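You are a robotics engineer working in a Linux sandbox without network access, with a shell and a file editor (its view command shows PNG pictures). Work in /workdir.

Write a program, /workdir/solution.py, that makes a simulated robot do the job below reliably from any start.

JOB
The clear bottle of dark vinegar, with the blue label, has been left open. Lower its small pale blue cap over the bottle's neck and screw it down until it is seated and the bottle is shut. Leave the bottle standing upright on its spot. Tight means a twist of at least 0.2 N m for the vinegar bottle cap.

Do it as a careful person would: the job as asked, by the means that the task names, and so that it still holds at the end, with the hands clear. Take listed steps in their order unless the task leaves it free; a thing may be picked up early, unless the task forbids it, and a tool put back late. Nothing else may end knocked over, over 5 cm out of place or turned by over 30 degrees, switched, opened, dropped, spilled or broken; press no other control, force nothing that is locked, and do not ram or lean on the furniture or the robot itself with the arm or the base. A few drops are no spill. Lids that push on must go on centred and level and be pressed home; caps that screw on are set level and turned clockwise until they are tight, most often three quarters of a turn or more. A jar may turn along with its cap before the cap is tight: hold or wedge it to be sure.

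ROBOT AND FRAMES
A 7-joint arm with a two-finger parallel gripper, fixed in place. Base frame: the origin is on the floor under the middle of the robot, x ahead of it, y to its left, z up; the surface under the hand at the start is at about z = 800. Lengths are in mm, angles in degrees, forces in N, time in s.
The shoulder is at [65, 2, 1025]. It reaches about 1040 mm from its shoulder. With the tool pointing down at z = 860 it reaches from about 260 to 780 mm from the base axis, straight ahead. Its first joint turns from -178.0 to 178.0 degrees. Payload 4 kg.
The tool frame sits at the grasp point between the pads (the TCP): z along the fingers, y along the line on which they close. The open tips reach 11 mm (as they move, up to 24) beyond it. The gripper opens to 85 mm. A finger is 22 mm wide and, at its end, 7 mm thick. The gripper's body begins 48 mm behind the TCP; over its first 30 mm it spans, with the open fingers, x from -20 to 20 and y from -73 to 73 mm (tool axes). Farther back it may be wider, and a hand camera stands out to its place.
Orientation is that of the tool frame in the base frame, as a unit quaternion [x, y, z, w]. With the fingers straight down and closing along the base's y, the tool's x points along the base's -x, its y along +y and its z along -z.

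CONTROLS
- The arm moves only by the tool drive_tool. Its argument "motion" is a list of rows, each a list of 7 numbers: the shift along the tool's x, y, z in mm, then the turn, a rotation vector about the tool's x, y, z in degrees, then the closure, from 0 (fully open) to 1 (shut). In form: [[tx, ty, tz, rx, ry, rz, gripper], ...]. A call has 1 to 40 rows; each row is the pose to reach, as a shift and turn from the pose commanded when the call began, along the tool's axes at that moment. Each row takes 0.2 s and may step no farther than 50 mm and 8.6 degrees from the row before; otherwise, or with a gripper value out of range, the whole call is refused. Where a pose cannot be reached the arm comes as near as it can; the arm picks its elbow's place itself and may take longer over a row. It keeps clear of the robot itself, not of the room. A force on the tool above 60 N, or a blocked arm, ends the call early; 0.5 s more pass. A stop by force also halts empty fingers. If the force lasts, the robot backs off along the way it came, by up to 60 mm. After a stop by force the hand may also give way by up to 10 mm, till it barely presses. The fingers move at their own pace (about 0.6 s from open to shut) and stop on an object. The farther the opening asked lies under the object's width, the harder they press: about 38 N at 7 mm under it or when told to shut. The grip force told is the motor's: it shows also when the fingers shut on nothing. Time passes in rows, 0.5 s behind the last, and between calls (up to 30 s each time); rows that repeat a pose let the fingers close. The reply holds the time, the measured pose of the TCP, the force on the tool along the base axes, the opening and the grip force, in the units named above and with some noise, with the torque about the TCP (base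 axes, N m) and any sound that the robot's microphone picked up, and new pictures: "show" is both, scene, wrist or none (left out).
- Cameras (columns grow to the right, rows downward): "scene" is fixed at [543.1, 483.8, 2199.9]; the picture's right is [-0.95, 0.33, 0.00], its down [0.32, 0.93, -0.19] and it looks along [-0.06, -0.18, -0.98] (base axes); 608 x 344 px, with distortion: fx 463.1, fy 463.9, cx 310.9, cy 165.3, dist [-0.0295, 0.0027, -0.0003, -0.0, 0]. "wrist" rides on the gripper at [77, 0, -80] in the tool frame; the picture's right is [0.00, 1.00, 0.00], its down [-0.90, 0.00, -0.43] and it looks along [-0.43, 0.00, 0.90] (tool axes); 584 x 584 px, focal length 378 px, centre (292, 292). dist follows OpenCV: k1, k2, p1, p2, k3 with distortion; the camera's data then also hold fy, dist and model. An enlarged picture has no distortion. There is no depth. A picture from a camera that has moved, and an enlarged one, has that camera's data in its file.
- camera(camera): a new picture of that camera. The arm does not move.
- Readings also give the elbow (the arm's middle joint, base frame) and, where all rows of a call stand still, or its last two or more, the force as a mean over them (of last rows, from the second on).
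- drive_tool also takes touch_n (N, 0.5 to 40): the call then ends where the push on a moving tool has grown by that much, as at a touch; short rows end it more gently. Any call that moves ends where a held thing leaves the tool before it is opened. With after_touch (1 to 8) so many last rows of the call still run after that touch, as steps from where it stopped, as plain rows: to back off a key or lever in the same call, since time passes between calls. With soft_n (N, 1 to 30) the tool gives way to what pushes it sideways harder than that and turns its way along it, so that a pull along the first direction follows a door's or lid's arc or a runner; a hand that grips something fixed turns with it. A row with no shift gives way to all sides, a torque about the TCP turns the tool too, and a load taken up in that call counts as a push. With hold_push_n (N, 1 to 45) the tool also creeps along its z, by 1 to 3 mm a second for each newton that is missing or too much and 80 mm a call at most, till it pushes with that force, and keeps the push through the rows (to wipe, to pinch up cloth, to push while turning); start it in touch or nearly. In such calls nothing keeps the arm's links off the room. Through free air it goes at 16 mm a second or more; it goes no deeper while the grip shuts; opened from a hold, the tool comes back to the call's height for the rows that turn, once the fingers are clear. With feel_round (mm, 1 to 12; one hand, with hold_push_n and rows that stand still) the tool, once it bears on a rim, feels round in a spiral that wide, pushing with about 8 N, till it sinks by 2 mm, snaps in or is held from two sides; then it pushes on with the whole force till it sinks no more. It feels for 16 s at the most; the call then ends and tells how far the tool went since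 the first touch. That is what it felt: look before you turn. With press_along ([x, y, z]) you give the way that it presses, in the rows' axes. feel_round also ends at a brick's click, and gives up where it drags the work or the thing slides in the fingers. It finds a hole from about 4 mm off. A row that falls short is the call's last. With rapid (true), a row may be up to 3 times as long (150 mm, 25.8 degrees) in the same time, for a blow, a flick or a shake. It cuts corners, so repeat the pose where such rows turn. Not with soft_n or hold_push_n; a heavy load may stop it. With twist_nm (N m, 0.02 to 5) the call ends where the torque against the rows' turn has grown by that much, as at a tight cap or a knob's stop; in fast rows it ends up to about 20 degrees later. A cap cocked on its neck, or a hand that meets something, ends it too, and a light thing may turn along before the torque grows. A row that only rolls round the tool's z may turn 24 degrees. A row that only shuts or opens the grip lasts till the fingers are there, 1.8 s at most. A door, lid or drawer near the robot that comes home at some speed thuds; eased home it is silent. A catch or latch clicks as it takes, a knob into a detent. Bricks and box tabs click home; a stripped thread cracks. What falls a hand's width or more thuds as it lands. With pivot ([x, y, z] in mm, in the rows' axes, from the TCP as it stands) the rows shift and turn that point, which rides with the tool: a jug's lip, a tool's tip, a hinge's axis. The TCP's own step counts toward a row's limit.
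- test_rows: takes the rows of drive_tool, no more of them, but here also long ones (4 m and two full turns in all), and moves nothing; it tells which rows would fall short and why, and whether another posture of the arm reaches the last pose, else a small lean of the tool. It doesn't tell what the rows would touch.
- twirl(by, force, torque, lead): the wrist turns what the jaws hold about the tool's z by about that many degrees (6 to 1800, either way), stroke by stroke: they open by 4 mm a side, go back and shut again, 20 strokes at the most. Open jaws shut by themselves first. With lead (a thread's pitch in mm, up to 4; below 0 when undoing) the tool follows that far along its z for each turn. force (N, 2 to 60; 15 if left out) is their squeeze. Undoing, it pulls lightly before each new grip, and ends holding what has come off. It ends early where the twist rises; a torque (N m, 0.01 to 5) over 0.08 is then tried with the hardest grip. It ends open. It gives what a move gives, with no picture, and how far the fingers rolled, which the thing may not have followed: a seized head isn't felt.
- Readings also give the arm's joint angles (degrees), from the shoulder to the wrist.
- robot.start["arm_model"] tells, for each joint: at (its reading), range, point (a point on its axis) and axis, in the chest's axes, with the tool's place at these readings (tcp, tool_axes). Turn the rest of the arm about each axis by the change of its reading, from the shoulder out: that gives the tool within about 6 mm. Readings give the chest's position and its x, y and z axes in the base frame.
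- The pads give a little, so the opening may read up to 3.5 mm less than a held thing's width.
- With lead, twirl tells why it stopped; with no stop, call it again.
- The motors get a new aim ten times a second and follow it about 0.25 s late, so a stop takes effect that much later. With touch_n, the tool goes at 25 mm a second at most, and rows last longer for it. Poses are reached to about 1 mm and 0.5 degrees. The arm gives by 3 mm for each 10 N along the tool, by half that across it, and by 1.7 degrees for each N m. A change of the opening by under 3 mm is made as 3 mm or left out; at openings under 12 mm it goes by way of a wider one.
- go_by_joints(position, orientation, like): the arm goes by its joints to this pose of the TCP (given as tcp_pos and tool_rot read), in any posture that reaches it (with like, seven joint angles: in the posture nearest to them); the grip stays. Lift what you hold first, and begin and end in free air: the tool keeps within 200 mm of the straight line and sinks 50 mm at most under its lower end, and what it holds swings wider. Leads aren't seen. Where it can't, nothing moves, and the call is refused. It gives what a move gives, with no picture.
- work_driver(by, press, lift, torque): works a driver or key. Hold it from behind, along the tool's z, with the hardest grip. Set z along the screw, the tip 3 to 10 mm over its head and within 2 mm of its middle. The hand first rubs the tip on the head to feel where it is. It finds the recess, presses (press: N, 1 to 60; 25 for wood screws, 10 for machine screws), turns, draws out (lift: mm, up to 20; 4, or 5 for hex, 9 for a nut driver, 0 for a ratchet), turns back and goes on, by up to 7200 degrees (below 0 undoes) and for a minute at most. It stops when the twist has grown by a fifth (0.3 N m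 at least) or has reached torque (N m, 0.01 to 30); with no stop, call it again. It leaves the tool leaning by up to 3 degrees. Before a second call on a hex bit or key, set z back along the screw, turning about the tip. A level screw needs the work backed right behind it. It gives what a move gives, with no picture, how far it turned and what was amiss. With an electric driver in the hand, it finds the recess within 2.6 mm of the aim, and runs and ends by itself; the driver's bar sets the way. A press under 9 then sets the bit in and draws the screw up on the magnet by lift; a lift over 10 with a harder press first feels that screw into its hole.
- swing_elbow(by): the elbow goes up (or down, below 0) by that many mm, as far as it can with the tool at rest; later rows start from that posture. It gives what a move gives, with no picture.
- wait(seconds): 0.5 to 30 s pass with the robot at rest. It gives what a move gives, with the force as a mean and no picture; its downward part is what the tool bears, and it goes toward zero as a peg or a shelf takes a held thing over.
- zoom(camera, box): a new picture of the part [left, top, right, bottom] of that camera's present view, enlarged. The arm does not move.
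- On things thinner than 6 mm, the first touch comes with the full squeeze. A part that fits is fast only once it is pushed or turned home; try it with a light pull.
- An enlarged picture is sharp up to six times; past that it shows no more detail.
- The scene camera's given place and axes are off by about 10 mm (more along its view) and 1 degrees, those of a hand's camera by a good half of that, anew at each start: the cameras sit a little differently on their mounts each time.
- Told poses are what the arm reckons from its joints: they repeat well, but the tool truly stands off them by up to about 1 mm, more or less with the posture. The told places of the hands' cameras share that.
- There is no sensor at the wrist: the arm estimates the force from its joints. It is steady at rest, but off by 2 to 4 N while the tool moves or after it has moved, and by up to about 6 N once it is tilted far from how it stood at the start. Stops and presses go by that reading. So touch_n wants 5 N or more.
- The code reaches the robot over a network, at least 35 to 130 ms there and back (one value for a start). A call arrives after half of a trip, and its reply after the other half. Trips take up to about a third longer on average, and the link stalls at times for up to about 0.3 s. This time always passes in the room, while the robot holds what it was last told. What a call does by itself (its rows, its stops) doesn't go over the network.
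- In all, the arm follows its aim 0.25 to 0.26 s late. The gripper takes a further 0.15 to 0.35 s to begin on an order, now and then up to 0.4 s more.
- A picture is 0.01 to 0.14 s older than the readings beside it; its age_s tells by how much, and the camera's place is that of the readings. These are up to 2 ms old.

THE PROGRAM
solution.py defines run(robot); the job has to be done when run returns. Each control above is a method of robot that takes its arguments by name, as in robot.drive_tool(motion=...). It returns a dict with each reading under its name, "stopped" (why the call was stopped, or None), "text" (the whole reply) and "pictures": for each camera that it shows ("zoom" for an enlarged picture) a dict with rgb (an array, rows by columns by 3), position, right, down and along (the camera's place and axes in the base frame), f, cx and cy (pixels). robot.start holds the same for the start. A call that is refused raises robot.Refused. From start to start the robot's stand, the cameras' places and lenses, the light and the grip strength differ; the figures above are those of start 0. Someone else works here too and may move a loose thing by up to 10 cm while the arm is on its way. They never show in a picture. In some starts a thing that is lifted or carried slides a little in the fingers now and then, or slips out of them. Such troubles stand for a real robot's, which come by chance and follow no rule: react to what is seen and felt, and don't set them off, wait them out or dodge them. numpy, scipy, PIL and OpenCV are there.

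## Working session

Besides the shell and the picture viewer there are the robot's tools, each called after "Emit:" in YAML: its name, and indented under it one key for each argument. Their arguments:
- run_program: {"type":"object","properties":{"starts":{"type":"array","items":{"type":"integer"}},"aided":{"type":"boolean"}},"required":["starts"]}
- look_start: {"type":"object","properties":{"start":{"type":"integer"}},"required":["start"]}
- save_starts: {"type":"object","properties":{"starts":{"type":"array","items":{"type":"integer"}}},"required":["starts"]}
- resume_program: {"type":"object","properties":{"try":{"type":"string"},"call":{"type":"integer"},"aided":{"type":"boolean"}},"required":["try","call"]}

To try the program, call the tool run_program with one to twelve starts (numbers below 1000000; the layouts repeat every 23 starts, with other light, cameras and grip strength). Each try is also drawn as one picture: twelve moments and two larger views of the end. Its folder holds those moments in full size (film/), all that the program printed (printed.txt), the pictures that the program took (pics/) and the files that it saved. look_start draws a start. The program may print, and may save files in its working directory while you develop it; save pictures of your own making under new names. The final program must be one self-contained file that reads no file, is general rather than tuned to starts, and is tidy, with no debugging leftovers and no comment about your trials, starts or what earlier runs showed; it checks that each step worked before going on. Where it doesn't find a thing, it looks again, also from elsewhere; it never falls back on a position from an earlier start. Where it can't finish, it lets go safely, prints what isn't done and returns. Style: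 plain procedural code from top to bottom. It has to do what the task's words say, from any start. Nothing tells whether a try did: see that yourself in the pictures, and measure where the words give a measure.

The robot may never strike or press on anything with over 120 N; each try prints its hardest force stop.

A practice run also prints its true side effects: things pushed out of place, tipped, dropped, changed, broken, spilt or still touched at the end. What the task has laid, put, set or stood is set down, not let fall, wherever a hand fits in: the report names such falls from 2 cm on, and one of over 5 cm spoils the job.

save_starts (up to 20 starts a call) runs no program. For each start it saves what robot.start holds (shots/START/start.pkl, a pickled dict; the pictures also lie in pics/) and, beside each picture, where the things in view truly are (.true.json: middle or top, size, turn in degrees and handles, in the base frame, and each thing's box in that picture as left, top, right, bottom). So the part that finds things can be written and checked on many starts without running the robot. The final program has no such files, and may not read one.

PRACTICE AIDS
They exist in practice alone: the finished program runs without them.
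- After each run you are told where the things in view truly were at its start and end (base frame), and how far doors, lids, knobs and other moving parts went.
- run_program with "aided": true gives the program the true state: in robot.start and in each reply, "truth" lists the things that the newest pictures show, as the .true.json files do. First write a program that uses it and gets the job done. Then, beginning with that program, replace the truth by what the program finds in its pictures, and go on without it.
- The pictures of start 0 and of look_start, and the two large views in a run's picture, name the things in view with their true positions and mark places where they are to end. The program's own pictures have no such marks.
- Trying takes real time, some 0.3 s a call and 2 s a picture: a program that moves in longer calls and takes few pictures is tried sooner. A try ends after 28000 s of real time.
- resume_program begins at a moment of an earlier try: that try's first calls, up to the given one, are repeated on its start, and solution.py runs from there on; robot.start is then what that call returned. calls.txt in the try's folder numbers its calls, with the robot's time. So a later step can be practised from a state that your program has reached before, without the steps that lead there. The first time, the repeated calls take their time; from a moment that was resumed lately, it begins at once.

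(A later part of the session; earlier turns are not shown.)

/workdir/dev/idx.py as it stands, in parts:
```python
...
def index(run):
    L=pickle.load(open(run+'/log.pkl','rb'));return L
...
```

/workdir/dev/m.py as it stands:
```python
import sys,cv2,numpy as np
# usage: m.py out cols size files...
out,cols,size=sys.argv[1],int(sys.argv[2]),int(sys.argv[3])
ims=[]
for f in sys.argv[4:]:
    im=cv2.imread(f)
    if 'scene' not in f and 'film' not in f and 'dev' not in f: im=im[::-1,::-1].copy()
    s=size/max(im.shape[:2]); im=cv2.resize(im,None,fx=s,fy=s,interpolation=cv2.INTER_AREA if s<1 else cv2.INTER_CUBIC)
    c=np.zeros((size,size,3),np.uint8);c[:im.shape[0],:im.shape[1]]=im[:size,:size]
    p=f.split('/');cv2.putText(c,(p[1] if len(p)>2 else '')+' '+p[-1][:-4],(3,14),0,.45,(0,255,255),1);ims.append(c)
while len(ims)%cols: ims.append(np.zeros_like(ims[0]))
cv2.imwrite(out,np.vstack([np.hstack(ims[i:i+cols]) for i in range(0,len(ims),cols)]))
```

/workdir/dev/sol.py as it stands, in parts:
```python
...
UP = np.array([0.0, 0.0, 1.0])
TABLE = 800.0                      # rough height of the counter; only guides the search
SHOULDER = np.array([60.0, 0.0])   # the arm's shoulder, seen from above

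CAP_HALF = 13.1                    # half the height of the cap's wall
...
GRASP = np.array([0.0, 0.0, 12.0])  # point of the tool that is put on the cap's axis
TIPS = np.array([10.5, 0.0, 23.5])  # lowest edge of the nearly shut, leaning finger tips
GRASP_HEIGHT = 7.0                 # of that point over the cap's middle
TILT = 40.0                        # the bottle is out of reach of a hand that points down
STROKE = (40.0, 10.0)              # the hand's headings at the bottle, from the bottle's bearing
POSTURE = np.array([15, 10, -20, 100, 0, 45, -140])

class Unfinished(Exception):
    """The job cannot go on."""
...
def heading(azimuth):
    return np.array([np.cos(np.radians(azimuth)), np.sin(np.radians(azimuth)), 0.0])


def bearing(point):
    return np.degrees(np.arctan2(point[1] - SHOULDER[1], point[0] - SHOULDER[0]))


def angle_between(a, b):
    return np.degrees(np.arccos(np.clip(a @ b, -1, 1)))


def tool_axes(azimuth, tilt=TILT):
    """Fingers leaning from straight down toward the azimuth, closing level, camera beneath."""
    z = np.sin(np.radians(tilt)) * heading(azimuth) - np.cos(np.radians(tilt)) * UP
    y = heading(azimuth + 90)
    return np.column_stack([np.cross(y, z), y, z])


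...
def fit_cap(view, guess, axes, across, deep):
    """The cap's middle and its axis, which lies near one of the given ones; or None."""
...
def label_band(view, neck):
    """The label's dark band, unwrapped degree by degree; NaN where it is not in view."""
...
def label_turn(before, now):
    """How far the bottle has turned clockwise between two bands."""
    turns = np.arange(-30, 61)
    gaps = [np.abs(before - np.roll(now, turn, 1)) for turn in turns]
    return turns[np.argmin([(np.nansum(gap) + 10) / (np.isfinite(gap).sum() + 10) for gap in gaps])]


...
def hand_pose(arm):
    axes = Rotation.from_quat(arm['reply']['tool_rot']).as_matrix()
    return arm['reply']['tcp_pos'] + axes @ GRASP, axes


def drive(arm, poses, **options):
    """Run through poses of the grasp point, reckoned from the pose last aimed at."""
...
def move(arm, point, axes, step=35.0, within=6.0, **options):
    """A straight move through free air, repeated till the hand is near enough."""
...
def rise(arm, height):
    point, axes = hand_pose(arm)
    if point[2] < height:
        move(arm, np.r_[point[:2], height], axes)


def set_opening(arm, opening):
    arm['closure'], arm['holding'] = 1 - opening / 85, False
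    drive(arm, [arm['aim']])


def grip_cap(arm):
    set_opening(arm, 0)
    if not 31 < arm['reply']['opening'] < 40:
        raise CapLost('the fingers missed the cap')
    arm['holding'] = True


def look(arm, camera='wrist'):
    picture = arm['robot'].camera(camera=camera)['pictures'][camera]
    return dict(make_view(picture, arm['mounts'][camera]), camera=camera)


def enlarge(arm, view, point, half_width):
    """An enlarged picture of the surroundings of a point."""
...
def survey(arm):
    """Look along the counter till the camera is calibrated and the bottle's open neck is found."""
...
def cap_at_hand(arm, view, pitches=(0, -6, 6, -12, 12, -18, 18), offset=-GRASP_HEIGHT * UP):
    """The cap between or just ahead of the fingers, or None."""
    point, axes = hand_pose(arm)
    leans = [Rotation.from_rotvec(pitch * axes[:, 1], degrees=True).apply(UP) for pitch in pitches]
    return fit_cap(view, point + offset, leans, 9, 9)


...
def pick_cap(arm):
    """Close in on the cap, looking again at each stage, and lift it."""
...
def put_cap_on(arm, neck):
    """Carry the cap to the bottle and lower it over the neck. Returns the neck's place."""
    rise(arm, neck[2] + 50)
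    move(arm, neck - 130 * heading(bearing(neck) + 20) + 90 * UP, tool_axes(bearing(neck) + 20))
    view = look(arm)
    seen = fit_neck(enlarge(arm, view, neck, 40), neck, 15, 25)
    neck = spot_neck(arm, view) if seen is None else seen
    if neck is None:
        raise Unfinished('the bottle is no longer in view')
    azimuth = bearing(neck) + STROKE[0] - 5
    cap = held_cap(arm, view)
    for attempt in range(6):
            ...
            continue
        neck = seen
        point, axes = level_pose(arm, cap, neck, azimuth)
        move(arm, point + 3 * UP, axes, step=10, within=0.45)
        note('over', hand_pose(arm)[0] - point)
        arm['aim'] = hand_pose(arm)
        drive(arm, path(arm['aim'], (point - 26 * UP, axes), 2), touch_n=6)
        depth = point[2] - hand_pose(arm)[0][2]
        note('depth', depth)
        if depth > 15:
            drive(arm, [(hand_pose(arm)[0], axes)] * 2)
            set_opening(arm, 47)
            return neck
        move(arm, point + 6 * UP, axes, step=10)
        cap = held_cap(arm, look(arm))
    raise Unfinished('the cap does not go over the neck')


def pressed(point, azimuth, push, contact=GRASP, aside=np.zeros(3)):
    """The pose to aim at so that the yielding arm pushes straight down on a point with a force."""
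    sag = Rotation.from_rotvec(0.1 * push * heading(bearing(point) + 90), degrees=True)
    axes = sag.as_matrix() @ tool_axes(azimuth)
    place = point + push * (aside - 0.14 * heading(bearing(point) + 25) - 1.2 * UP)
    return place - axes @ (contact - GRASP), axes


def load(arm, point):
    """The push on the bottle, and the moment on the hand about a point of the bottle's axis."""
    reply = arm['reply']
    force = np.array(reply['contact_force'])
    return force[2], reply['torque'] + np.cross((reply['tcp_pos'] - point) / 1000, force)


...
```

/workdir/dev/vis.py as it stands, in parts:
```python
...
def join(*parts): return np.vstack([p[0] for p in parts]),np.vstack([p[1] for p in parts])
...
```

View /workdir/start0/pics/000_scene.png

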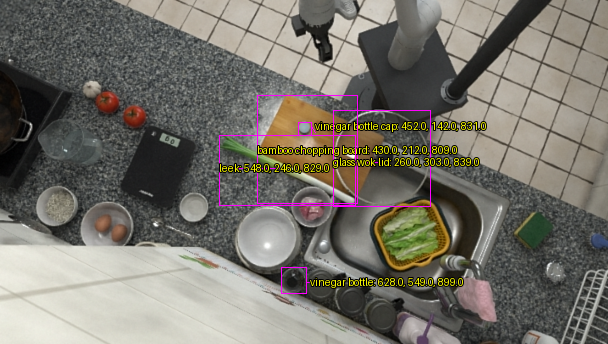

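```bash
cd /workdir; python3 - <<'E'
s=open('dev/sol.py').read()
s=s.replace("""SHOULDER = np.array([60.0, 0.0])   # the arm's shoulder, seen from above
""","""SHOULDER = np.array([60.0, 0.0, 1025.0])
STIFFNESS = 520e3                  # N mm for each radian that the loaded arm gives about its shoulder
""")
a=s.index('def pressed(')
s=s[:a]+'''def pressed(point, azimuth, push, contact=GRASP):
    """The pose to aim at so that the yielding arm pushes straight down on a point with a force."""
    lever = point - SHOULDER
    sag = Rotation.from_rotvec(np.cross(lever, -push * UP) / STIFFNESS)
    axes = sag.as_matrix() @ tool_axes(azimuth, TILT - 0.013 * push)
    place = SHOULDER + sag.apply(lever) - 0.1 * push * heading(bearing(point) + 30)
    return place - axes @ (contact - GRASP), axes


def inspect(arm, neck, middle):
    """Bring the open hand round to the start of a stroke and measure the cap and the label."""
    move(arm, middle + GRASP_HEIGHT * UP, tool_axes(bearing(neck) + STROKE[0]), within=2)
    view = look(arm)
    cap = cap_at_hand(arm, view, [0])
    if cap is None or angle_between(cap[1], UP) > 6:
        raise Unfinished('the cap does not sit level on the neck')
    return cap[0], label_band(view, np.r_[cap[0][:2], neck[2]])


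def turn_gripped(arm, middle, start, end, push):
    """Grip the cap, push it down, turn it about its own axis and let go."""
    point = middle + GRASP_HEIGHT * UP
    move(arm, point, tool_axes(start), within=0.6)
    arm['aim'] = point, tool_axes(start)
    grip_cap(arm)
    poses = [pressed(point, start, share * push) for share in (0.35, 0.7, 1, 1)]
    poses += [pressed(point, azimuth, push) for azimuth in np.linspace(start, end, 9)[1:]]
    poses += [pressed(point, end, share * push) for share in (1, 0.55, 0.2, 0, 0)]
    drive(arm, poses)
    set_opening(arm, CLEAR)


def run_down(arm, neck):
    """Turn the cap stroke by stroke till the bottle, held by a light push, starts to turn along."""
    first, last = bearing(neck) + np.array(STROKE)
    middle, band = inspect(arm, neck, neck - 6 * UP)
    note('placed', middle - neck)
    for stroke in range(30):
        turn_gripped(arm, middle, first, last, 11)
        middle, now = inspect(arm, neck, middle)
        note('after', middle - neck, label_turn(band, now))
        if label_turn(band, now) > 5:
            return middle, band
    raise Unfinished('the cap turns without seating')


def twist_by_tips(arm, middle):
    """Twist the cap with the finger tips on its top, pushing so hard that the bottle cannot spin.

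    A grip would slide down the cap under this push. The tips skid at about 0.35 N m.
    Returns whether they bore the push and kept their place.
    """
    top = middle + (CAP_HALF + 0.4) * UP
    start, end = bearing(top) + np.array(TWIST)
    rise(arm, top[2] + 26)
    set_opening(arm, 20)
    point, axes = pressed(top, start, 0, TIPS)
    move(arm, point + 3 * UP, axes, within=0.5)
    arm['aim'] = point + 3 * UP, axes
    free = arm['reply']['contact_force'][2]
    drive(arm, [pressed(top, start, push, TIPS) for push in (0, 5, 11, 17, 22, 22, 22)])
    bearing_on = abs(arm['reply']['contact_force'][2] - free - 22) < 6
    note('press', arm['reply']['contact_force'][2] - free, hand_pose(arm)[0] - point)
    pushes = np.linspace(22, TIGHTENING_PUSH, 6)
    poses = [pressed(top, start, push, TIPS) for push in pushes]
    poses += [pressed(top, azimuth, TIGHTENING_PUSH, TIPS) for azimuth in np.linspace(start, end, 7)]
    poses += [pressed(top, end, push, TIPS) for push in (*pushes[::-1], 22)]
    if not bearing_on or drive(arm, poses):
        rise(arm, top[2] + 26)
        return False
    drift = hand_pose(arm)[0] - pressed(top, end, 0, TIPS)[0]
    held = np.linalg.norm(drift) < 3 and arm['reply']['contact_force'][2] - free > 15
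    note('twist', arm['reply']['contact_force'][2] - free, drift, arm['reply']['opening'])
    drive(arm, [pressed(top, end, push, TIPS) for push in (15, 8, 2, -4, -4)])
    return held


def tighten(arm, neck, middle, band):
    """Twist till the tips have had more than the thread's last few degrees to turn it home."""
    first = bearing(neck) + STROKE[0]
    turned = label_turn(band, inspect(arm, neck, middle)[1])
    twists = 0
    for _ in range(10):
        if turned > 8:
            turn_gripped(arm, middle, first - min(turned, 30), first, 0)
            middle, now = inspect(arm, neck, middle)
            turned = label_turn(band, now)
            note('back', middle - neck, turned)
        held = twist_by_tips(arm, middle)
        set_opening(arm, CLEAR)
        move(arm, hand_pose(arm)[0], tool_axes(first))
        middle, now = inspect(arm, neck, middle)
        before, turned = turned, label_turn(band, now)
        twists += held and turned - before < 6
        note('tight', middle - neck, turned, twists)
        if twists == 4:
            return middle
    raise Unfinished('the cap is screwed down but may not be tight')


def withdraw(arm):
    """Take the open hand up and back, away from the bottle and the wall."""
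    point, axes = hand_pose(arm)
    rise(arm, point[2] + 35)
    move(arm, point - 110 * heading(bearing(point) + 20) + 70 * UP, axes)


def check_bottle(arm, neck):
    """Look at the shut bottle once more with the hand away."""
    seat = neck - 8.5 * UP
    cap = fit_cap(enlarge(arm, look(arm), seat, 45), seat, [UP], 20, 20)
    if cap is None:
        raise Unfinished('the cap cannot be made out on the bottle')
    note('final', cap[0] - seat, angle_between(cap[1], UP))
    if np.linalg.norm(cap[0] - seat) > 20 or angle_between(cap[1], UP) > 6:
        raise Unfinished('the bottle is shut but does not stand upright on its spot')


def note(*words):
    print(*[np.round(w, 2) if isinstance(w, (np.ndarray, np.floating, float)) else w for w in words])


def run(robot):
    arm = {'robot': robot, 'reply': robot.start, 'closure': 0.0, 'holding': False,
           'mounts': {'wrist': np.zeros(6), 'scene': np.zeros(6)}}
    neck = survey(arm)
    pick_cap(arm)
    neck = put_cap_on(arm, neck)
    middle, band = run_down(arm, neck)
    tighten(arm, neck, middle, band)
    withdraw(arm)
    check_bottle(arm, neck)
'''
s=s.replace("""POSTURE =""","""TWIST = (31.0, 19.0)               # the same for the tightening twists
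TIGHTENING_PUSH = 52.0
CLEAR = 47.0                       # opening that clears the cap, but not the wall by much more
POSTURE =""")
s=s.replace("set_opening(arm, 47)","set_opening(arm, CLEAR)")
s=s.replace("    grip_cap(arm)\n    move(arm, point + 60","    grip_cap(arm)\n    note('picked az', np.degrees(np.arctan2(axes[1, 2], axes[0, 2])), arm['reply']['gripper_force'])\n    move(arm, point + 60")
s=s.replace("note('depth', depth)","note('depth', depth, 'az', azimuth)")
open('dev/sol.py','w').write(s)
E
cat dev/sol.py dev/wrap.py > solution.py; python3 -c "import ast;ast.parse(open('solution.py').read())"
```

```text
(no output)
```

Emit:
run_program:
  starts: [13,14,15,16]
  aided: true

```text
start 13: the program ran to its end; ended at 46 s after 28 calls; force stops 0; side effects: vinegar/cap is still touched; picture: runs/019_start13/film.png
truly, at the start (base frame, mm): vinegar bottle middle [593.0, 584.0, 899.0], turned -31.0 degrees; vinegar bottle cap middle [417.0, 177.0, 831.0], turned -45.0 degrees; scrap of leek skin middle [294.0, 116.0, 801.0], turned -40.0 degrees; bamboo chopping board middle [394.0, 247.0, 809.0], turned -45.0 degrees; glass wok lid middle [224.0, 338.0, 839.0], turned -45.0 degrees; leek middle [512.0, 281.0, 829.0], turned -45.0 degrees; small rice bowl middle [478.0, 410.0, 828.0], turned -65.0 degrees; piece of raw pork middle [480.0, 413.0, 824.0]
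truly, at the end (base frame, mm): vinegar bottle middle [593.0, 584.0, 899.0], turned -31.0 degrees; vinegar bottle cap middle [545.0, 466.0, 1078.0], turned -74.0 degrees; salt jar lid middle [524.0, 624.0, 896.0], turned to -0.0 degrees (shut 0.0, open 85.0); large soup bowl middle [624.0, 449.0, 855.0], turned 105.0 degrees; oil jug lid middle [461.0, 682.0, 962.0], turned to -0.0 degrees (shut 0.0, open 85.0); piece of raw pork middle [480.0, 413.0, 824.0]; small rice bowl middle [478.0, 410.0, 828.0], turned -65.0 degrees; white china plate middle [626.0, 451.0, 823.0], turned -41.0 degrees; steel plate middle [629.0, 454.0, 812.0], turned -45.0 degrees; scrap of leek skin middle [553.0, 526.0, 801.0], turned 15.0 degrees; glass salt jar middle [512.0, 624.0, 845.0], turned -179.0 degrees; glass oil jug middle [451.0, 678.0, 877.0], turned -160.0 degrees; leek middle [512.0, 281.0, 829.0], turned -45.0 degrees; bamboo chopping board middle [394.0, 247.0, 809.0], turned -45.0 degrees; sugar jar lid middle [396.0, 757.0, 896.0], turned to -0.0 degrees (shut 0.0, open 85.0); glass sugar jar middle [384.0, 755.0, 845.0], turned -167.0 degrees
truly, parts that move: salt jar lid turns from 0 (shut) to 85 (open) degrees: -0 at the start, -0 to -0 on the way, -0 at the end; oil jug lid turns from 0 (shut) to 85 (open) degrees: -0 at the start, -0 to -0 on the way, -0 at the end; sugar jar lid turns from 0 (shut) to 85 (open) degrees: -0 at the start, -0 to -0 on the way, -0 at the end; dish soap pump slides from 0 (shut) to 16 (open) mm: -0 at the start, -0 to -0 on the way, -0 at the end
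Traceback (most recent call last):
  File "solution.py", line 716, in run
    try: _run(_Rec(robot))
         ~~~~^^^^^^^^^^^^^
  File "solution.py", line 689, in run
    neck = put_cap_on(arm, neck)
  File "solution.py", line 536, in put_cap_on
    raise Unfinished('the bottle is no longer in view')
<run_path>.Unfinished: the bottle is no longer in view

start 14: the program ran to its end; ended at 267 s after 155 calls; force stops 0; side effects: none; picture: runs/019_start14/film.png
truly, at the start (base frame, mm): vinegar bottle middle [557.0, 619.0, 899.0], turned -31.0 degrees; glass wok lid middle [189.0, 374.0, 839.0], turned -45.0 degrees
truly, at the end (base frame, mm): vinegar bottle middle [555.0, 618.0, 899.0], turned -31.0 degrees; vinegar bottle cap middle [555.0, 618.0, 990.0], turned 35.0 degrees; salt jar lid middle [488.0, 660.0, 896.0], turned to -0.0 degrees (shut 0.0, open 85.0); large soup bowl middle [589.0, 485.0, 855.0], turned 105.0 degrees; oil jug lid middle [426.0, 717.0, 962.0], turned to -0.0 degrees (shut 0.0, open 85.0); white china plate middle [590.0, 487.0, 823.0], turned -41.0 degrees; piece of raw pork middle [444.0, 448.0, 824.0]; small rice bowl middle [442.0, 445.0, 828.0], turned -65.0 degrees; white china plate middle [593.0, 488.0, 817.0], turned 55.0 degrees; steel plate middle [594.0, 489.0, 812.0], turned -45.0 degrees; glass salt jar middle [476.0, 659.0, 845.0], turned -179.0 degrees; glass oil jug middle [415.0, 714.0, 877.0], turned -160.0 degrees; leek middle [477.0, 316.0, 829.0], turned -45.0 degrees; sugar jar lid middle [360.0, 793.0, 896.0], turned to -0.0 degrees (shut 0.0, open 85.0); bamboo chopping board middle [359.0, 282.0, 809.0], turned -45.0 degrees; dish soap pump middle [301.0, 842.0, 1042.0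], slid to -0.0 (shut 0.0, open 16.0)
truly, parts that move: kitchen scale tare button slides from 0 (shut) to 2 (open) mm: -0 at the start, -0 to -0 on the way, -0 at the end; salt jar lid turns from 0 (shut) to 85 (open) degrees: -0 at the start, -0 to -0 on the way, -0 at the end; oil jug lid turns from 0 (shut) to 85 (open) degrees: -0 at the start, -0 to -0 on the way, -0 at the end; sugar jar lid turns from 0 (shut) to 85 (open) degrees: -0 at the start, -0 to -0 on the way, -0 at the end; dish soap pump slides from 0 (shut) to 16 (open) mm: -0 at the start, -0 to -0 on the way, -0 at the end

start 15: the program ran to its end; ended at 43 s after 24 calls; force stops 0; side effects: vinegar/cap is still touched; picture: runs/019_start15/film.png
truly, at the start (base frame, mm): vinegar bottle middle [593.0, 584.0, 899.0], turned -31.0 degrees; glass wok lid middle [224.0, 338.0, 839.0], turned -45.0 degrees; bamboo chopping board middle [394.0, 247.0, 809.0], turned -45.0 degrees; vinegar bottle cap middle [417.0, 177.0, 831.0], turned -45.0 degrees; scrap of leek skin middle [294.0, 116.0, 801.0], turned -40.0 degrees; small rice bowl middle [478.0, 410.0, 828.0], turned -65.0 degrees; piece of raw pork middle [480.0, 413.0, 824.0]; leek middle [512.0, 281.0, 829.0], turned -45.0 degrees
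truly, at the end (base frame, mm): vinegar bottle middle [593.0, 584.0, 899.0], turned -31.0 degrees; vinegar bottle cap middle [545.0, 466.0, 1077.0], turned -74.0 degrees; salt jar lid middle [524.0, 624.0, 896.0], turned to -0.0 degrees (shut 0.0, open 85.0); large soup bowl middle [624.0, 449.0, 855.0], turned 105.0 degrees; oil jug lid middle [461.0, 682.0, 962.0], turned to -0.0 degrees (shut 0.0, open 85.0); piece of raw pork middle [480.0, 413.0, 824.0]; small rice bowl middle [478.0, 410.0, 828.0], turned -65.0 degrees; white china plate middle [626.0, 451.0, 823.0], turned -41.0 degrees; white china plate middle [628.0, 452.0, 817.0], turned 55.0 degrees; steel plate middle [629.0, 454.0, 812.0], turned -45.0 degrees; scrap of leek skin middle [553.0, 526.0, 801.0], turned 15.0 degrees; glass salt jar middle [512.0, 624.0, 845.0], turned -179.0 degrees; glass oil jug middle [451.0, 678.0, 877.0], turned -160.0 degrees; leek middle [512.0, 281.0, 829.0], turned -45.0 degrees; bamboo chopping board middle [394.0, 247.0, 809.0], turned -45.0 degrees; sugar jar lid middle [396.0, 757.0, 896.0], turned to -0.0 degrees (shut 0.0, open 85.0)
truly, parts that move: salt jar lid turns from 0 (shut) to 85 (open) degrees: -0 at the start, -0 to -0 on the way, -0 at the end; oil jug lid turns from 0 (shut) to 85 (open) degrees: -0 at the start, -0 to -0 on the way, -0 at the end; sugar jar lid turns from 0 (shut) to 85 (open) degrees: -0 at the start, -0 to -0 on the way, -0 at the end; dish soap pump slides from 0 (shut) to 16 (open) mm: -0 at the start, -0 to -0 on the way, -0 at the end
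Traceback (most recent call last):
  File "solution.py", line 716, in run
    try: _run(_Rec(robot))
         ~~~~^^^^^^^^^^^^^
  File "solution.py", line 689, in run
    neck = put_cap_on(arm, neck)
  File "solution.py", line 536, in put_cap_on
    raise Unfinished('the bottle is no longer in view')
<run_path>.Unfinished: the bottle is no longer in view

start 16: the program ran to its end; ended at 267 s after 153 calls; force stops 0; side effects: none; picture: runs/019_start16/film.png
truly, at the start (base frame, mm): vinegar bottle middle [557.0, 619.0, 899.0], turned -31.0 degrees; vinegar bottle cap middle [382.0, 212.0, 831.0], turned -45.0 degrees; bamboo chopping board middle [359.0, 282.0, 809.0], turned -45.0 degrees; leek middle [477.0, 316.0, 829.0], turned -45.0 degrees; glass wok lid middle [189.0, 374.0, 839.0], turned -45.0 degrees; small rice bowl middle [442.0, 445.0, 828.0], turned -65.0 degrees; piece of raw pork middle [444.0, 448.0, 824.0]; scrap of leek skin middle [259.0, 151.0, 801.0], turned -40.0 degrees
truly, at the end (base frame, mm): vinegar bottle middle [560.0, 616.0, 899.0], turned -31.0 degrees; vinegar bottle cap middle [560.0, 616.0, 990.0], turned 28.0 degrees; large soup bowl middle [589.0, 485.0, 855.0], turned 105.0 degrees; salt jar lid middle [488.0, 659.0, 896.0], turned to -0.0 degrees (shut 0.0, open 85.0); oil jug lid middle [426.0, 717.0, 962.0], turned to -0.0 degrees (shut 0.0, open 85.0); white china plate middle [590.0, 487.0, 823.0], turned -41.0 degrees; white china plate middle [593.0, 488.0, 817.0], turned 55.0 degrees; small rice bowl middle [442.0, 445.0, 828.0], turned -65.0 degrees; steel plate middle [594.0, 489.0, 812.0], turned -45.0 degrees; glass salt jar middle [477.0, 659.0, 845.0], turned -179.0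 degrees; glass oil jug middle [415.0, 714.0, 877.0], turned -160.0 degrees; leek middle [477.0, 316.0, 829.0], turned -45.0 degrees; sugar jar lid middle [360.0, 793.0, 896.0], turned to -0.0 degrees (shut 0.0, open 85.0); bamboo chopping board middle [359.0, 282.0, 809.0], turned -45.0 degrees; dip dish middle [771.0, 326.0, 815.0], turned -45.0 degrees; dish soap pump middle [301.0, 842.0, 1042.0], slid to -0.0 (shut 0.0, open 16.0)
truly, parts that move: salt jar lid turns from 0 (shut) to 85 (open) degrees: -0 at the start, -0 to -0 on the way, -0 at the end; oil jug lid turns from 0 (shut) to 85 (open) degrees: -0 at the start, -0 to -0 on the way, -0 at the end; sugar jar lid turns from 0 (shut) to 85 (open) degrees: -0 at the start, -0 to -0 on the way, -0 at the end; dish soap pump slides from 0 (shut) to 16 (open) mm: -0 at the start, -0 to -0 on the way, -0 at the end
```

```bash
cd /workdir; for s in 13 15; do cut -c1-150 runs/019_start$s/notes.txt; done; for s in 14 16; do grep -v ' cap ' runs/019_start$s/notes.txt | cut -c1-130; done; python3 dev/m.py dev/v.png 4 480 $(ls runs/019_start13/pics/*.png | tail -4) $(ls runs/019_start15/pics/*.png | tail -4)
```

```text
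3 mount [ 0.94  3.24 -3.87  0.38  0.48 -0.32] 0.79 1.0 c[417 177 831 y-45 t0] b[593 584 899 y-31 t0]
4 neck [166.11 904.98 993.53] 0.18 0.22 c[417 177 831 y-45 t0] b[593 584 899 y-31 t0]
5 neck [594.19 585.66 994.37] 0.54 0.95 c[417 177 831 y-45 t0] b[593 584 899 y-31 t0]
8 cap [556.38 542.02 830.52] [-0.01  0.08  1.  ] 0.27 0.62 c[417 177 831 y-45 t0] b[593 584 899 y-31 t0]
9 cap [405.21 169.6  787.02] [-0.09  0.1   0.99] 0.43 0.41 c[417 177 831 y-45 t0] b[593 584 899 y-31 t0]
12 cap [416.18 174.42 834.21] [0. 0. 1.] 0.78 0.89 c[417 177 831 y-45 t0] b[593 584 899 y-31 t0]
16 cap [416.98 175.44 830.67] [0. 0. 1.] 0.76 0.96 c[417 177 831 y-45 t0] b[593 584 899 y-31 t0]
19 cap [417.05 176.53 830.95] [0. 0. 1.] 0.74 0.95 c[417 177 831 y-45 t0] b[593 584 899 y-31 t0]
21 cap [417.04 176.57 831.43] [ 0.01 -0.02  1.  ] 0.77 0.93 c[417 177 831 y-45 t0] b[593 584 899 y-31 t0]
22 picked az 96.17 21.8 c[418 177 832 y-45 t0] b[593 584 899 y-31 t0]
27 neck [592.88 583.85 997.15] 0.58 0.63 c[545 466 1078 y-74 t0] b[593 584 899 y-31 t0]
28 neck [592.8  583.51 996.96] 0.45 0.62 c[545 466 1078 y-74 t0] b[593 584 899 y-31 t0]
3 mount [ 0.22  4.94 -0.04  0.33 -0.06 -0.14] 0.76 1.0 c[417 177 831 y-45 t0] b[593 584 899 y-31 t0]
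4 neck [162.33 913.89 993.03] 0.17 0.12 c[417 177 831 y-45 t0] b[593 584 899 y-31 t0]
5 neck [592.8  586.13 994.63] 0.6 0.97 c[417 177 831 y-45 t0] b[593 584 899 y-31 t0]
8 cap [414.3  168.8  846.17] [0.01 0.01 1.  ] 0.78 0.9 c[417 177 831 y-45 t0] b[593 584 899 y-31 t0]
12 cap [417.53 177.55 831.37] [0. 0. 1.] 0.7 1.0 c[417 177 831 y-45 t0] b[593 584 899 y-31 t0]
15 cap [417.56 178.13 831.59] [0. 0. 1.] 0.76 0.97 c[417 177 831 y-45 t0] b[593 584 899 y-31 t0]
17 cap [417.72 178.28 831.79] [ 0.01 -0.01  1.  ] 0.73 0.96 c[417 177 831 y-45 t0] b[593 584 899 y-31 t0]
18 picked az 96.41 29.1 c[418 177 832 y-45 t0] b[593 584 899 y-31 t0]
23 neck [591.53 583.38 997.65] 0.49 0.5 c[545 466 1077 y-74 t0] b[593 584 899 y-31 t0]
24 neck [591.68 583.81 997.48] 0.37 0.5 c[545 466 1077 y-74 t0] b[593 584 899 y-31 t0]
3 mount [-0.08 -1.86  9.65 -0.04  0.36 -0.3 ] 0.72 0.96 c[382 212 831 y-45 t0] b[557 619 899 y-31 t0]
4 neck [ 556.74  617.25 1001.56] 0.55 0.97 c[382 212 831 y-45 t0] b[557 619 899 y-31 t0]
17 picked az 103.31 35.8 c[381 212 832 y-44 t0] b[557 619 899 y-31 t0]
22 neck [ 557.61  618.18 1000.58] 0.72 0.98 c[515 496 1083 y-76 t0] b[557 619 899 y-31 t0]
25 neck [557.42 618.84 999.81] 0.55 0.98 c[558 618 1032 y-62 t1] b[557 619 899 y-31 t0]
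30 over [ 0.01 -0.68  2.75] c[557 619 1014 y-61 t2] b[557 619 899 y-31 t0]
31   ! drive_tool stopped in row 15: the force on the tool changed by as much as was asked; the commanded pose now lies on the row
31 depth 18.31 az 86.17 c[558 620 993 y-61 t1] b[557 619 899 y-31 t1]
35 placed [-0.33 -1.87 -6.33] c[557 617 993 y-61 t0] b[557 617 899 y-31 t0]
42 after [-0.49 -2.19 -6.22] 0 c[557 617 992 y-90 t0] b[557 617 899 y-31 t0]
49 after [-0.42 -1.95 -6.46] 0 c[557 618 992 y-120 t0] b[557 618 899 y-31 t0]
56 after [-0.66 -1.93 -6.7 ] 0 c[557 618 992 y-150 t0] b[557 618 899 y-31 t0]
63 after [-0.91 -1.61 -7.68] 1 c[556 618 991 y179 t0] b[556 618 899 y-31 t0]
69 after [-1.07 -1.98 -7.41] 1 c[556 618 991 y149 t0] b[556 618 899 y-31 t0]
75 after [-1.1  -1.98 -7.81] 1 c[556 618 991 y119 t0] b[556 618 899 y-32 t0]
85 after [-1.11 -1.58 -8.6 ] 1 c[556 618 990 y89 t0] b[556 618 899 y-32 t0]
91 after [-0.96 -1.38 -8.99] 1 c[556 618 990 y60 t0] b[556 618 899 y-31 t0]
97 after [-1.88 -1.55 -9.04] 19 c[556 618 990 y29 t0] b[556 618 899 y-48 t0]
109 back [-2.65 -1.61 -8.93] -1 c[555 618 990 y48 t0] b[555 618 899 y-29 t0]
113 press 23.2 [ 0.47 -0.06  0.35] c[555 618 990 y48 t0] b[555 618 899 y-29 t0]
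114 twist 22.2 [ 1.19 -0.06  0.58] 15.9 c[555 618 990 y42 t0] b[555 618 899 y-30 t0]
119 tight [-2.77 -1.28 -9.16] -1 1 c[555 618 990 y42 t0] b[555 618 899 y-30 t0]
123 press 22.3 [0.12 0.25 0.61] c[555 618 990 y42 t0] b[555 618 899 y-30 t0]
124 twist 22.4 [0.94 0.86 0.78] 18.3 c[555 618 990 y36 t0] b[555 618 899 y-30 t0]
129 tight [-2.67 -1.45 -9.2 ] -1 2 c[555 618 990 y36 t0] b[555 618 899 y-30 t0]
133 press 22.0 [ 0.39 -0.37  0.76] c[555 618 990 y36 t0] b[555 618 899 y-30 t0]
134 twist 22.0 [0.58 0.72 0.72] 16.8 c[555 618 990 y35 t0] b[555 618 899 y-30 t0]
139 tight [-2.38 -1.47 -9.38] 0 3 c[555 618 990 y35 t0] b[555 618 899 y-30 t0]
145 press 22.9 [-0.04  0.09  0.67] c[555 618 990 y35 t0] b[555 618 899 y-30 t0]
146 twist 22.1 [1.14 0.74 0.79] 17.7 c[555 618 990 y35 t0] b[555 618 899 y-31 t0]
151 tight [-2.34 -1.56 -9.28] 0 4 c[555 618 990 y35 t0] b[555 618 899 y-31 t0]
155 final [-2.22 -2.03 -0.28] 0.23 c[555 618 990 y35 t0] b[555 618 899 y-31 t0]
3 mount [ 7.03 -4.29 -1.49 -0.12  0.01  0.11] 0.81 0.97 c[382 212 831 y-45 t0] b[557 619 899 y-31 t0]
4 neck [556.47 618.76 999.95] 0.58 0.97 c[382 212 831 y-45 t0] b[557 619 899 y-31 t0]
17 picked az 103.39 39.6 c[382 213 832 y-45 t0] b[557 619 899 y-31 t0]
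22 neck [557.34 619.34 998.78] 0.72 0.98 c[514 496 1083 y-77 t0] b[557 619 899 y-31 t0]
25 neck [557.49 619.37 998.41] 0.6 0.98 c[557 618 1032 y-62 t1] b[557 619 899 y-31 t0]
27 over [-0.19  0.25  3.26] c[557 620 1015 y-62 t1] b[557 619 899 y-31 t0]
28   ! drive_tool stopped in row 15: the force on the tool changed by as much as was asked; the commanded pose now lies on the row
28 depth 18.27 az 86.23 c[558 619 993 y-62 t1] b[557 619 899 y-31 t1]
32 placed [-0.25 -2.48 -5.9 ] c[557 617 993 y-62 t0] b[557 617 899 y-31 t0]
38 after [-0.08 -1.92 -6.59] 0 c[557 617 992 y-91 t0] b[557 617 899 y-31 t0]
44 after [ 0.04 -2.72 -6.28] 0 c[557 617 992 y-121 t0] b[557 617 899 y-31 t0]
54 after [ 0.41 -2.56 -6.51] 1 c[558 617 992 y-151 t0] b[557 617 899 y-31 t0]
61 after [ 0.68 -2.39 -6.8 ] 1 c[558 617 991 y179 t0] b[558 617 899 y-31 t0]
67 after [ 0.73 -2.29 -7.25] 1 c[558 617 991 y148 t0] b[558 617 899 y-32 t0]
73 after [ 0.99 -2.14 -7.4 ] 1 c[558 617 991 y119 t0] b[558 617 899 y-32 t0]
80 after [ 1.12 -2.02 -7.82] 2 c[558 617 990 y89 t0] b[558 617 899 y-32 t0]
87 after [ 1.16 -1.55 -8.82] 1 c[558 618 990 y60 t0] b[558 618 899 y-32 t0]
94 after [ 2.98 -2.35 -8.59] 18 c[560 617 990 y30 t0] b[560 617 899 y-48 t0]
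105 back [ 3.05 -2.56 -8.95] -1 c[560 616 990 y48 t0] b[560 616 899 y-30 t0]
109 press 25.0 [0.58 0.09 0.69] c[560 616 990 y48 t0] b[560 616 899 y-30 t0]
110 twist 23.4 [ 1.24 -0.17  0.4 ] 16.8 c[560 616 990 y39 t0] b[560 616 899 y-30 t0]
115 tight [ 3.18 -3.05 -8.63] -1 1 c[560 616 990 y39 t0] b[560 616 899 y-30 t0]
119 press 23.4 [-0.03  0.15 -0.05] c[560 616 990 y39 t0] b[560 616 899 y-30 t0]
120 twist 23.6 [-0.33  1.04 -0.01] 18.1 c[560 616 990 y36 t0] b[560 616 899 y-30 t0]
125 tight [ 3.28 -3.23 -8.6 ] 0 2 c[560 616 990 y36 t0] b[560 616 899 y-30 t0]
129 press 24.0 [ 0.53 -0.03  0.25] c[560 616 990 y36 t0] b[560 616 899 y-30 t0]
130 twist 21.5 [ 1.06  0.59 -0.17] 17.6 c[560 616 990 y35 t0] b[560 616 899 y-31 t0]
135 tight [ 3.19 -3.12 -8.47] 0 3 c[560 616 990 y35 t0] b[560 616 899 y-31 t0]
143 press 22.6 [0.26 0.34 0.2 ] c[560 616 990 y35 t0] b[560 616 899 y-31 t0]
144 twist 22.5 [0.39 0.24 0.05] 18.9 c[560 616 990 y28 t0] b[560 616 899 y-31 t0]
149 tight [ 3.23 -3.01 -8.65] 1 4 c[560 616 990 y28 t0] b[560 616 899 y-31 t0]
153 final [ 2.83 -2.88 -0.08] 0.1 c[560 616 990 y28 t0] b[560 616 899 y-31 t0]
```

View /workdir/dev/v.png

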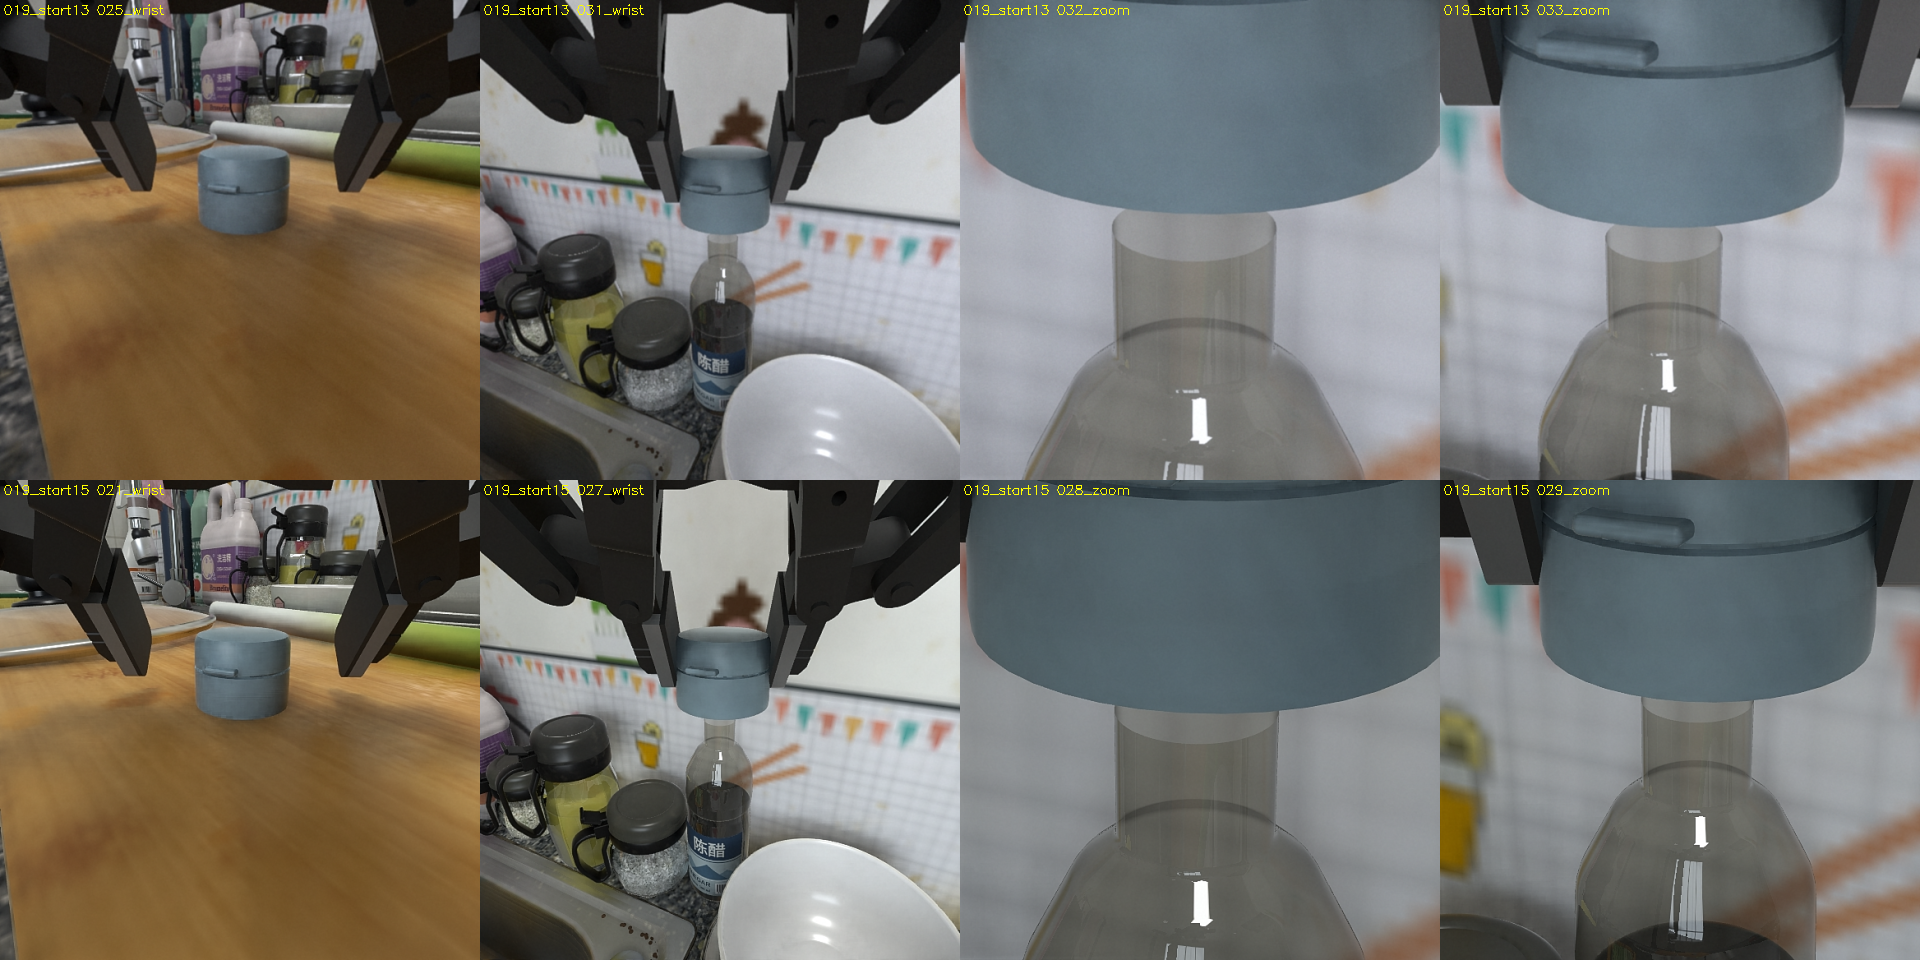

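```bash
cd /workdir; python3 - <<'E'
import pickle
for run,a in (('019_start14',109),('019_start16',105),('018_start1',0)):
    L=pickle.load(open(f'runs/{run}/log.pkl','rb'))
    print(run,' '.join('%d:%.1f/%.1f%s'%(i+1,r['opening'],r['gripper_force'],'*' if r['contact_force'][2]>12 else '') for i,(n,kw,r) in enumerate(L) if i>=a and 'opening' in r))
E
```

```text
019_start14 110:47.1/0.0 111:20.4/0.1 112:20.4/0.0 113:20.4/1.5* 114:15.9/0.4* 115:19.5/0.0 116:46.8/0.0 117:46.8/0.1 118:46.8/0.0 120:46.8/0.0 121:19.5/0.0 122:19.5/0.1 123:20.1/0.9* 124:18.3/0.9* 125:18.3/0.0 126:47.1/0.2 127:47.1/0.0 128:47.1/0.0 130:47.1/0.1 131:20.4/0.0 132:20.4/0.1 133:20.4/0.7* 134:16.8/0.2* 135:20.4/0.1 136:47.1/0.1 137:47.1/0.1 138:47.1/0.1 140:47.1/0.1 141:20.4/0.1 142:20.4/0.1 143:20.4/0.1 144:20.4/0.0 145:20.4/0.6* 146:17.7/0.8* 147:20.1/0.0 148:46.8/0.1 149:46.8/0.0 150:46.8/0.0 152:46.8/0.1 153:46.8/0.0
019_start16 106:47.2/0.1 107:20.4/0.0 108:20.4/0.0 109:20.4/0.6* 110:16.8/0.2* 111:20.4/0.1 112:47.2/0.0 113:47.2/0.1 114:47.2/0.0 116:47.2/0.0 117:20.4/0.1 118:20.4/0.1 119:20.4/0.5* 120:18.1/0.9* 121:20.4/0.0 122:47.2/0.3 123:47.2/0.0 124:47.2/0.1 126:47.2/0.1 127:20.4/0.1 128:20.4/0.1 129:20.8/0.3* 130:17.6/0.2* 131:19.9/0.1 132:47.2/0.0 133:47.2/0.1 134:47.2/0.0 136:47.2/0.0 137:19.9/0.0 138:19.9/0.1 139:19.9/0.1 140:19.9/0.2 141:19.9/0.1 142:19.9/0.1 143:19.9/1.1* 144:18.9/1.3* 145:18.9/0.0 146:47.7/0.1 147:47.7/0.1 148:47.7/0.1 150:47.7/0.0 151:47.7/0.1
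018_start1 1:47.2/0.1 3:47.2/0.1 4:20.4/0.0 5:20.4/0.1 6:20.4/0.1 7:20.4/0.1 8:20.4/0.0 9:20.4/0.0 10:20.4/0.0 11:20.4/0.3* 12:22.5/0.7* 13:21.2/0.1 14:47.2/0.1 15:47.2/0.0 16:47.2/0.0 18:47.2/0.0 19:19.9/0.1 20:19.9/0.1 21:19.9/0.0 22:19.9/0.0 23:19.9/0.5 24:20.4/0.3* 25:21.2/0.9* 26:19.9/0.0 27:47.2/0.0 28:47.2/0.0 29:47.2/0.1 31:47.2/0.1 32:19.9/0.0 33:19.9/0.0 34:19.9/0.1 35:20.4/0.2 36:20.8/1.0* 37:21.2/0.8* 38:19.9/0.1 39:46.8/0.1 40:46.8/0.1 41:46.8/0.2
```

```bash
cd /workdir; python3 - <<'E'
s=open('dev/sol.py').read()
s=s.replace("    set_opening(arm, 20)\n","    set_opening(arm, TIP_GAP)\n")
s=s.replace("TIGHTENING_PUSH = 52.0\n","TIGHTENING_PUSH = 52.0\nTIP_GAP = 24.0\n")
s=s.replace("neck - 130 * heading(bearing(neck) + 20) + 90 * UP","neck - 120 * heading(bearing(neck) + 20) + 120 * UP")
open('dev/sol.py','w').write(s)
E
cat > dev/exp.py <<'E'

STATES={14:([-0.08,-1.86,9.65,-0.04,0.36,-0.3],[557.42,618.84,999.81],[-2.65,-1.61,-8.93]),
        1:([7.38,-1.51,8.32,.47,.44,-.19],[557.35,619.01,998.29],[-.3,-2.4,-8.7])}
def run(robot):
    global TIP_GAP
    mount,neck,off=map(np.array,STATES[14 if robot.start['clock']>170 else 1])
    arm = {'robot': robot, 'reply': robot.start, 'closure': 1-47/85, 'holding': False,
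           'mounts': {'wrist': mount, 'scene': np.zeros(6)}}
    first = bearing(neck) + STROKE[0]
    middle,band=inspect(arm,neck,neck+off)
    for TIP_GAP in GAPS:
        twist_by_tips(arm,middle)
        set_opening(arm, CLEAR)
        move(arm, hand_pose(arm)[0], tool_axes(first))
        middle, now = inspect(arm, neck, middle)
        note('tight', TIP_GAP, middle - neck, label_turn(band,now))
GAPS=(24,24,24,27,27)
E
sed -n 109p runs/019_start14/calls.txt; cat dev/sol.py dev/exp.py dev/wrap.py > solution.py
```

```text
109 189.1 s camera
```

Emit:
resume_program:
  try: "019_start14"
  call: 108
  aided: true

```text
start 14: the program ran to its end; ended at 290 s after 62 calls; force stops 0; side effects: none; picture: runs/020_start14/film.png
truly, at the start (base frame, mm): vinegar bottle middle [557.0, 619.0, 899.0], turned -31.0 degrees; glass wok lid middle [189.0, 374.0, 839.0], turned -45.0 degrees
truly, at the end (base frame, mm): vinegar bottle middle [557.0, 618.0, 899.0], turned -42.0 degrees; vinegar bottle cap middle [557.0, 618.0, 990.0], turned 18.0 degrees; salt jar lid middle [488.0, 660.0, 896.0], turned to -0.0 degrees (shut 0.0, open 85.0); oil jug lid middle [426.0, 717.0, 962.0], turned to -0.0 degrees (shut 0.0, open 85.0); glass salt jar middle [476.0, 659.0, 845.0], turned -179.0 degrees; large soup bowl middle [589.0, 485.0, 855.0], turned 105.0 degrees; glass oil jug middle [415.0, 714.0, 877.0], turned -160.0 degrees; white china plate middle [590.0, 487.0, 823.0], turned -41.0 degrees; white china plate middle [593.0, 488.0, 817.0], turned 55.0 degrees; steel plate middle [594.0, 489.0, 812.0], turned -45.0 degrees; piece of raw pork middle [444.0, 448.0, 824.0]; small rice bowl middle [442.0, 445.0, 828.0], turned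 -65.0 degrees; sugar jar lid middle [360.0, 793.0, 896.0], turned to -0.0 degrees (shut 0.0, open 85.0); glass sugar jar middle [349.0, 790.0, 845.0], turned -167.0 degrees; dish soap pump middle [301.0, 842.0, 1042.0], slid to -0.0 (shut 0.0, open 16.0); leek middle [477.0, 316.0, 829.0], turned -45.0 degrees
truly, parts that move: kitchen scale tare button slides from 0 (shut) to 2 (open) mm: -0 at the start, -0 to -0 on the way, -0 at the end; top drawer slides from 0 (shut) to 475 (open) mm: 0 at the start, 0 to 0 on the way, 0 at the end; salt jar lid turns from 0 (shut) to 85 (open) degrees: -0 at the start, -0 to -0 on the way, -0 at the end; oil jug lid turns from 0 (shut) to 85 (open) degrees: -0 at the start, -0 to -0 on the way, -0 at the end; sugar jar lid turns from 0 (shut) to 85 (open) degrees: -0 at the start, -0 to -0 on the way, -0 at the end; dish soap pump slides from 0 (shut) to 16 (open) mm: -0 at the start, -0 to -0 on the way, -0 at the end
```

Emit:
resume_program:
  try: "015_start1"
  call: 106
  aided: true

```text
start 1: the program ran to its end; ended at 272 s after 68 calls; force stops 0; side effects: none; picture: runs/021_start1/film.png
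truly, at the start (base frame, mm): vinegar bottle middle [558.0, 619.0, 899.0], turned -31.0 degrees; glass wok lid middle [189.0, 374.0, 839.0], turned -45.0 degrees
truly, at the end (base frame, mm): vinegar bottle middle [560.0, 616.0, 899.0], turned -59.0 degrees; vinegar bottle cap middle [560.0, 616.0, 990.0], turned 0.0 degrees; salt jar lid middle [489.0, 659.0, 896.0], turned to -0.0 degrees (shut 0.0, open 85.0); oil jug lid middle [426.0, 717.0, 962.0], turned to -0.0 degrees (shut 0.0, open 85.0); glass salt jar middle [477.0, 659.0, 845.0], turned -179.0 degrees; large soup bowl middle [589.0, 484.0, 855.0], turned 105.0 degrees; glass oil jug middle [416.0, 713.0, 877.0], turned -160.0 degrees; white china plate middle [591.0, 486.0, 823.0], turned -41.0 degrees; steel plate middle [594.0, 489.0, 812.0], turned -45.0 degrees; piece of raw pork middle [444.0, 448.0, 824.0]; small rice bowl middle [443.0, 445.0, 828.0], turned -65.0 degrees; sugar jar lid middle [361.0, 793.0, 896.0], turned to -0.0 degrees (shut 0.0, open 85.0); glass sugar jar middle [349.0, 790.0, 845.0], turned -167.0 degrees; dish soap pump middle [301.0, 842.0, 1042.0], slid to -0.0 (shut 0.0, open 16.0); leek middle [477.0, 316.0, 829.0], turned -45.0 degrees; dip dish middle [771.0, 325.0, 815.0], turned -45.0 degrees
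truly, parts that move: salt jar lid turns from 0 (shut) to 85 (open) degrees: -0 at the start, -0 to -0 on the way, -0 at the end; oil jug lid turns from 0 (shut) to 85 (open) degrees: -0 at the start, -0 to -0 on the way, -0 at the end; sugar jar lid turns from 0 (shut) to 85 (open) degrees: -0 at the start, -0 to -0 on the way, -0 at the end; dish soap pump slides from 0 (shut) to 16 (open) mm: -0 at the start, -0 to -0 on the way, -0 at the end
```

```bash
cd /workdir; for r in runs/020* runs/021*; do echo $r; grep -v ' cap ' $r/notes.txt | grep -v press | cut -c1-130; done
```

```text
runs/020_start14
11 twist 22.0 [0.74 0.64 0.65] 20.4 c[555 618 990 y39 t0] b[555 618 899 y-30 t0]
16 tight 24 [-2.51 -1.63 -9.26] 0 c[555 618 990 y39 t0] b[555 618 899 y-30 t0]
25 twist 22.7 [ 0.7  -0.21  0.96] 20.4 c[555 618 990 y36 t0] b[555 618 899 y-30 t0]
30 tight 24 [-2.63 -1.62 -9.04] 1 c[555 618 990 y36 t0] b[555 618 899 y-30 t0]
35 twist 21.6 [1.16 0.   0.55] 21.9 c[555 618 990 y29 t0] b[555 618 899 y-31 t0]
36   ! drive_tool stopped in row 5: the held thing left the tool; the commanded pose is now the measured one  c[555 618 990 y29 t0
40 tight 24 [-2.45 -1.75 -9.34] 1 c[555 618 990 y29 t0] b[555 618 899 y-31 t0]
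47 twist 21.9 [1.37 0.96 0.48] 26.4 c[556 618 990 y21 t0] b[556 618 899 y-39 t0]
48   ! drive_tool stopped in row 5: the held thing left the tool; the commanded pose is now the measured one  c[556 618 990 y21 t0
52 tight 27 [-1.06 -1.46 -8.7 ] 10 c[556 618 990 y21 t0] b[556 618 899 y-39 t0]
57 twist 22.9 [ 1.37  1.48 -0.04] 26.1 c[557 618 990 y18 t0] b[557 618 899 y-41 t0]
62 tight 27 [-0.42 -1.46 -8.75] 13 c[557 618 990 y18 t0] b[557 618 899 y-42 t0]
runs/021_start1
8 twist 21.2 [ 0.9  -0.12 -0.45] 20.4 c[558 616 990 y24 t0] b[557 616 899 y-47 t0]
9   ! drive_tool stopped in row 5: the held thing left the tool; the commanded pose is now the measured one  c[557 616 990 y25 t0]
13 tight 24 [-0.11 -3.01 -8.42] 0 c[557 616 990 y25 t0] b[557 616 899 y-47 t0]
22 twist 21.5 [ 0.17  0.02 -0.73] 26.5 c[558 616 990 y18 t0] b[558 616 899 y-48 t0]
27 tight 24 [ 0.   -2.93 -8.42] 1 c[558 616 990 y18 t0] b[558 616 899 y-48 t0]
36 twist 22.2 [ 1.02  1.37 -0.52] 24.8 c[558 616 990 y13 t0] b[558 616 899 y-48 t0]
41 tight 24 [-0.04 -2.91 -8.31] 1 c[558 616 990 y13 t0] b[558 616 899 y-48 t0]
49 twist 20.8 [ 1.94 -0.17 -1.05] 28.8 c[559 615 990 y7 t0] b[559 615 899 y-53 t0]
54 tight 27 [ 1.73 -4.1  -8.16] 7 c[559 616 990 y7 t0] b[559 616 899 y-53 t0]
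63 twist 21.0 [ 0.31  0.6  -0.9 ] 26.9 c[560 616 990 y0 t0] b[560 616 899 y-59 t0]
68 tight 27 [ 2.59 -3.4  -8.4 ] 14 c[560 616 990 y0 t0] b[560 616 899 y-59 t0]
```

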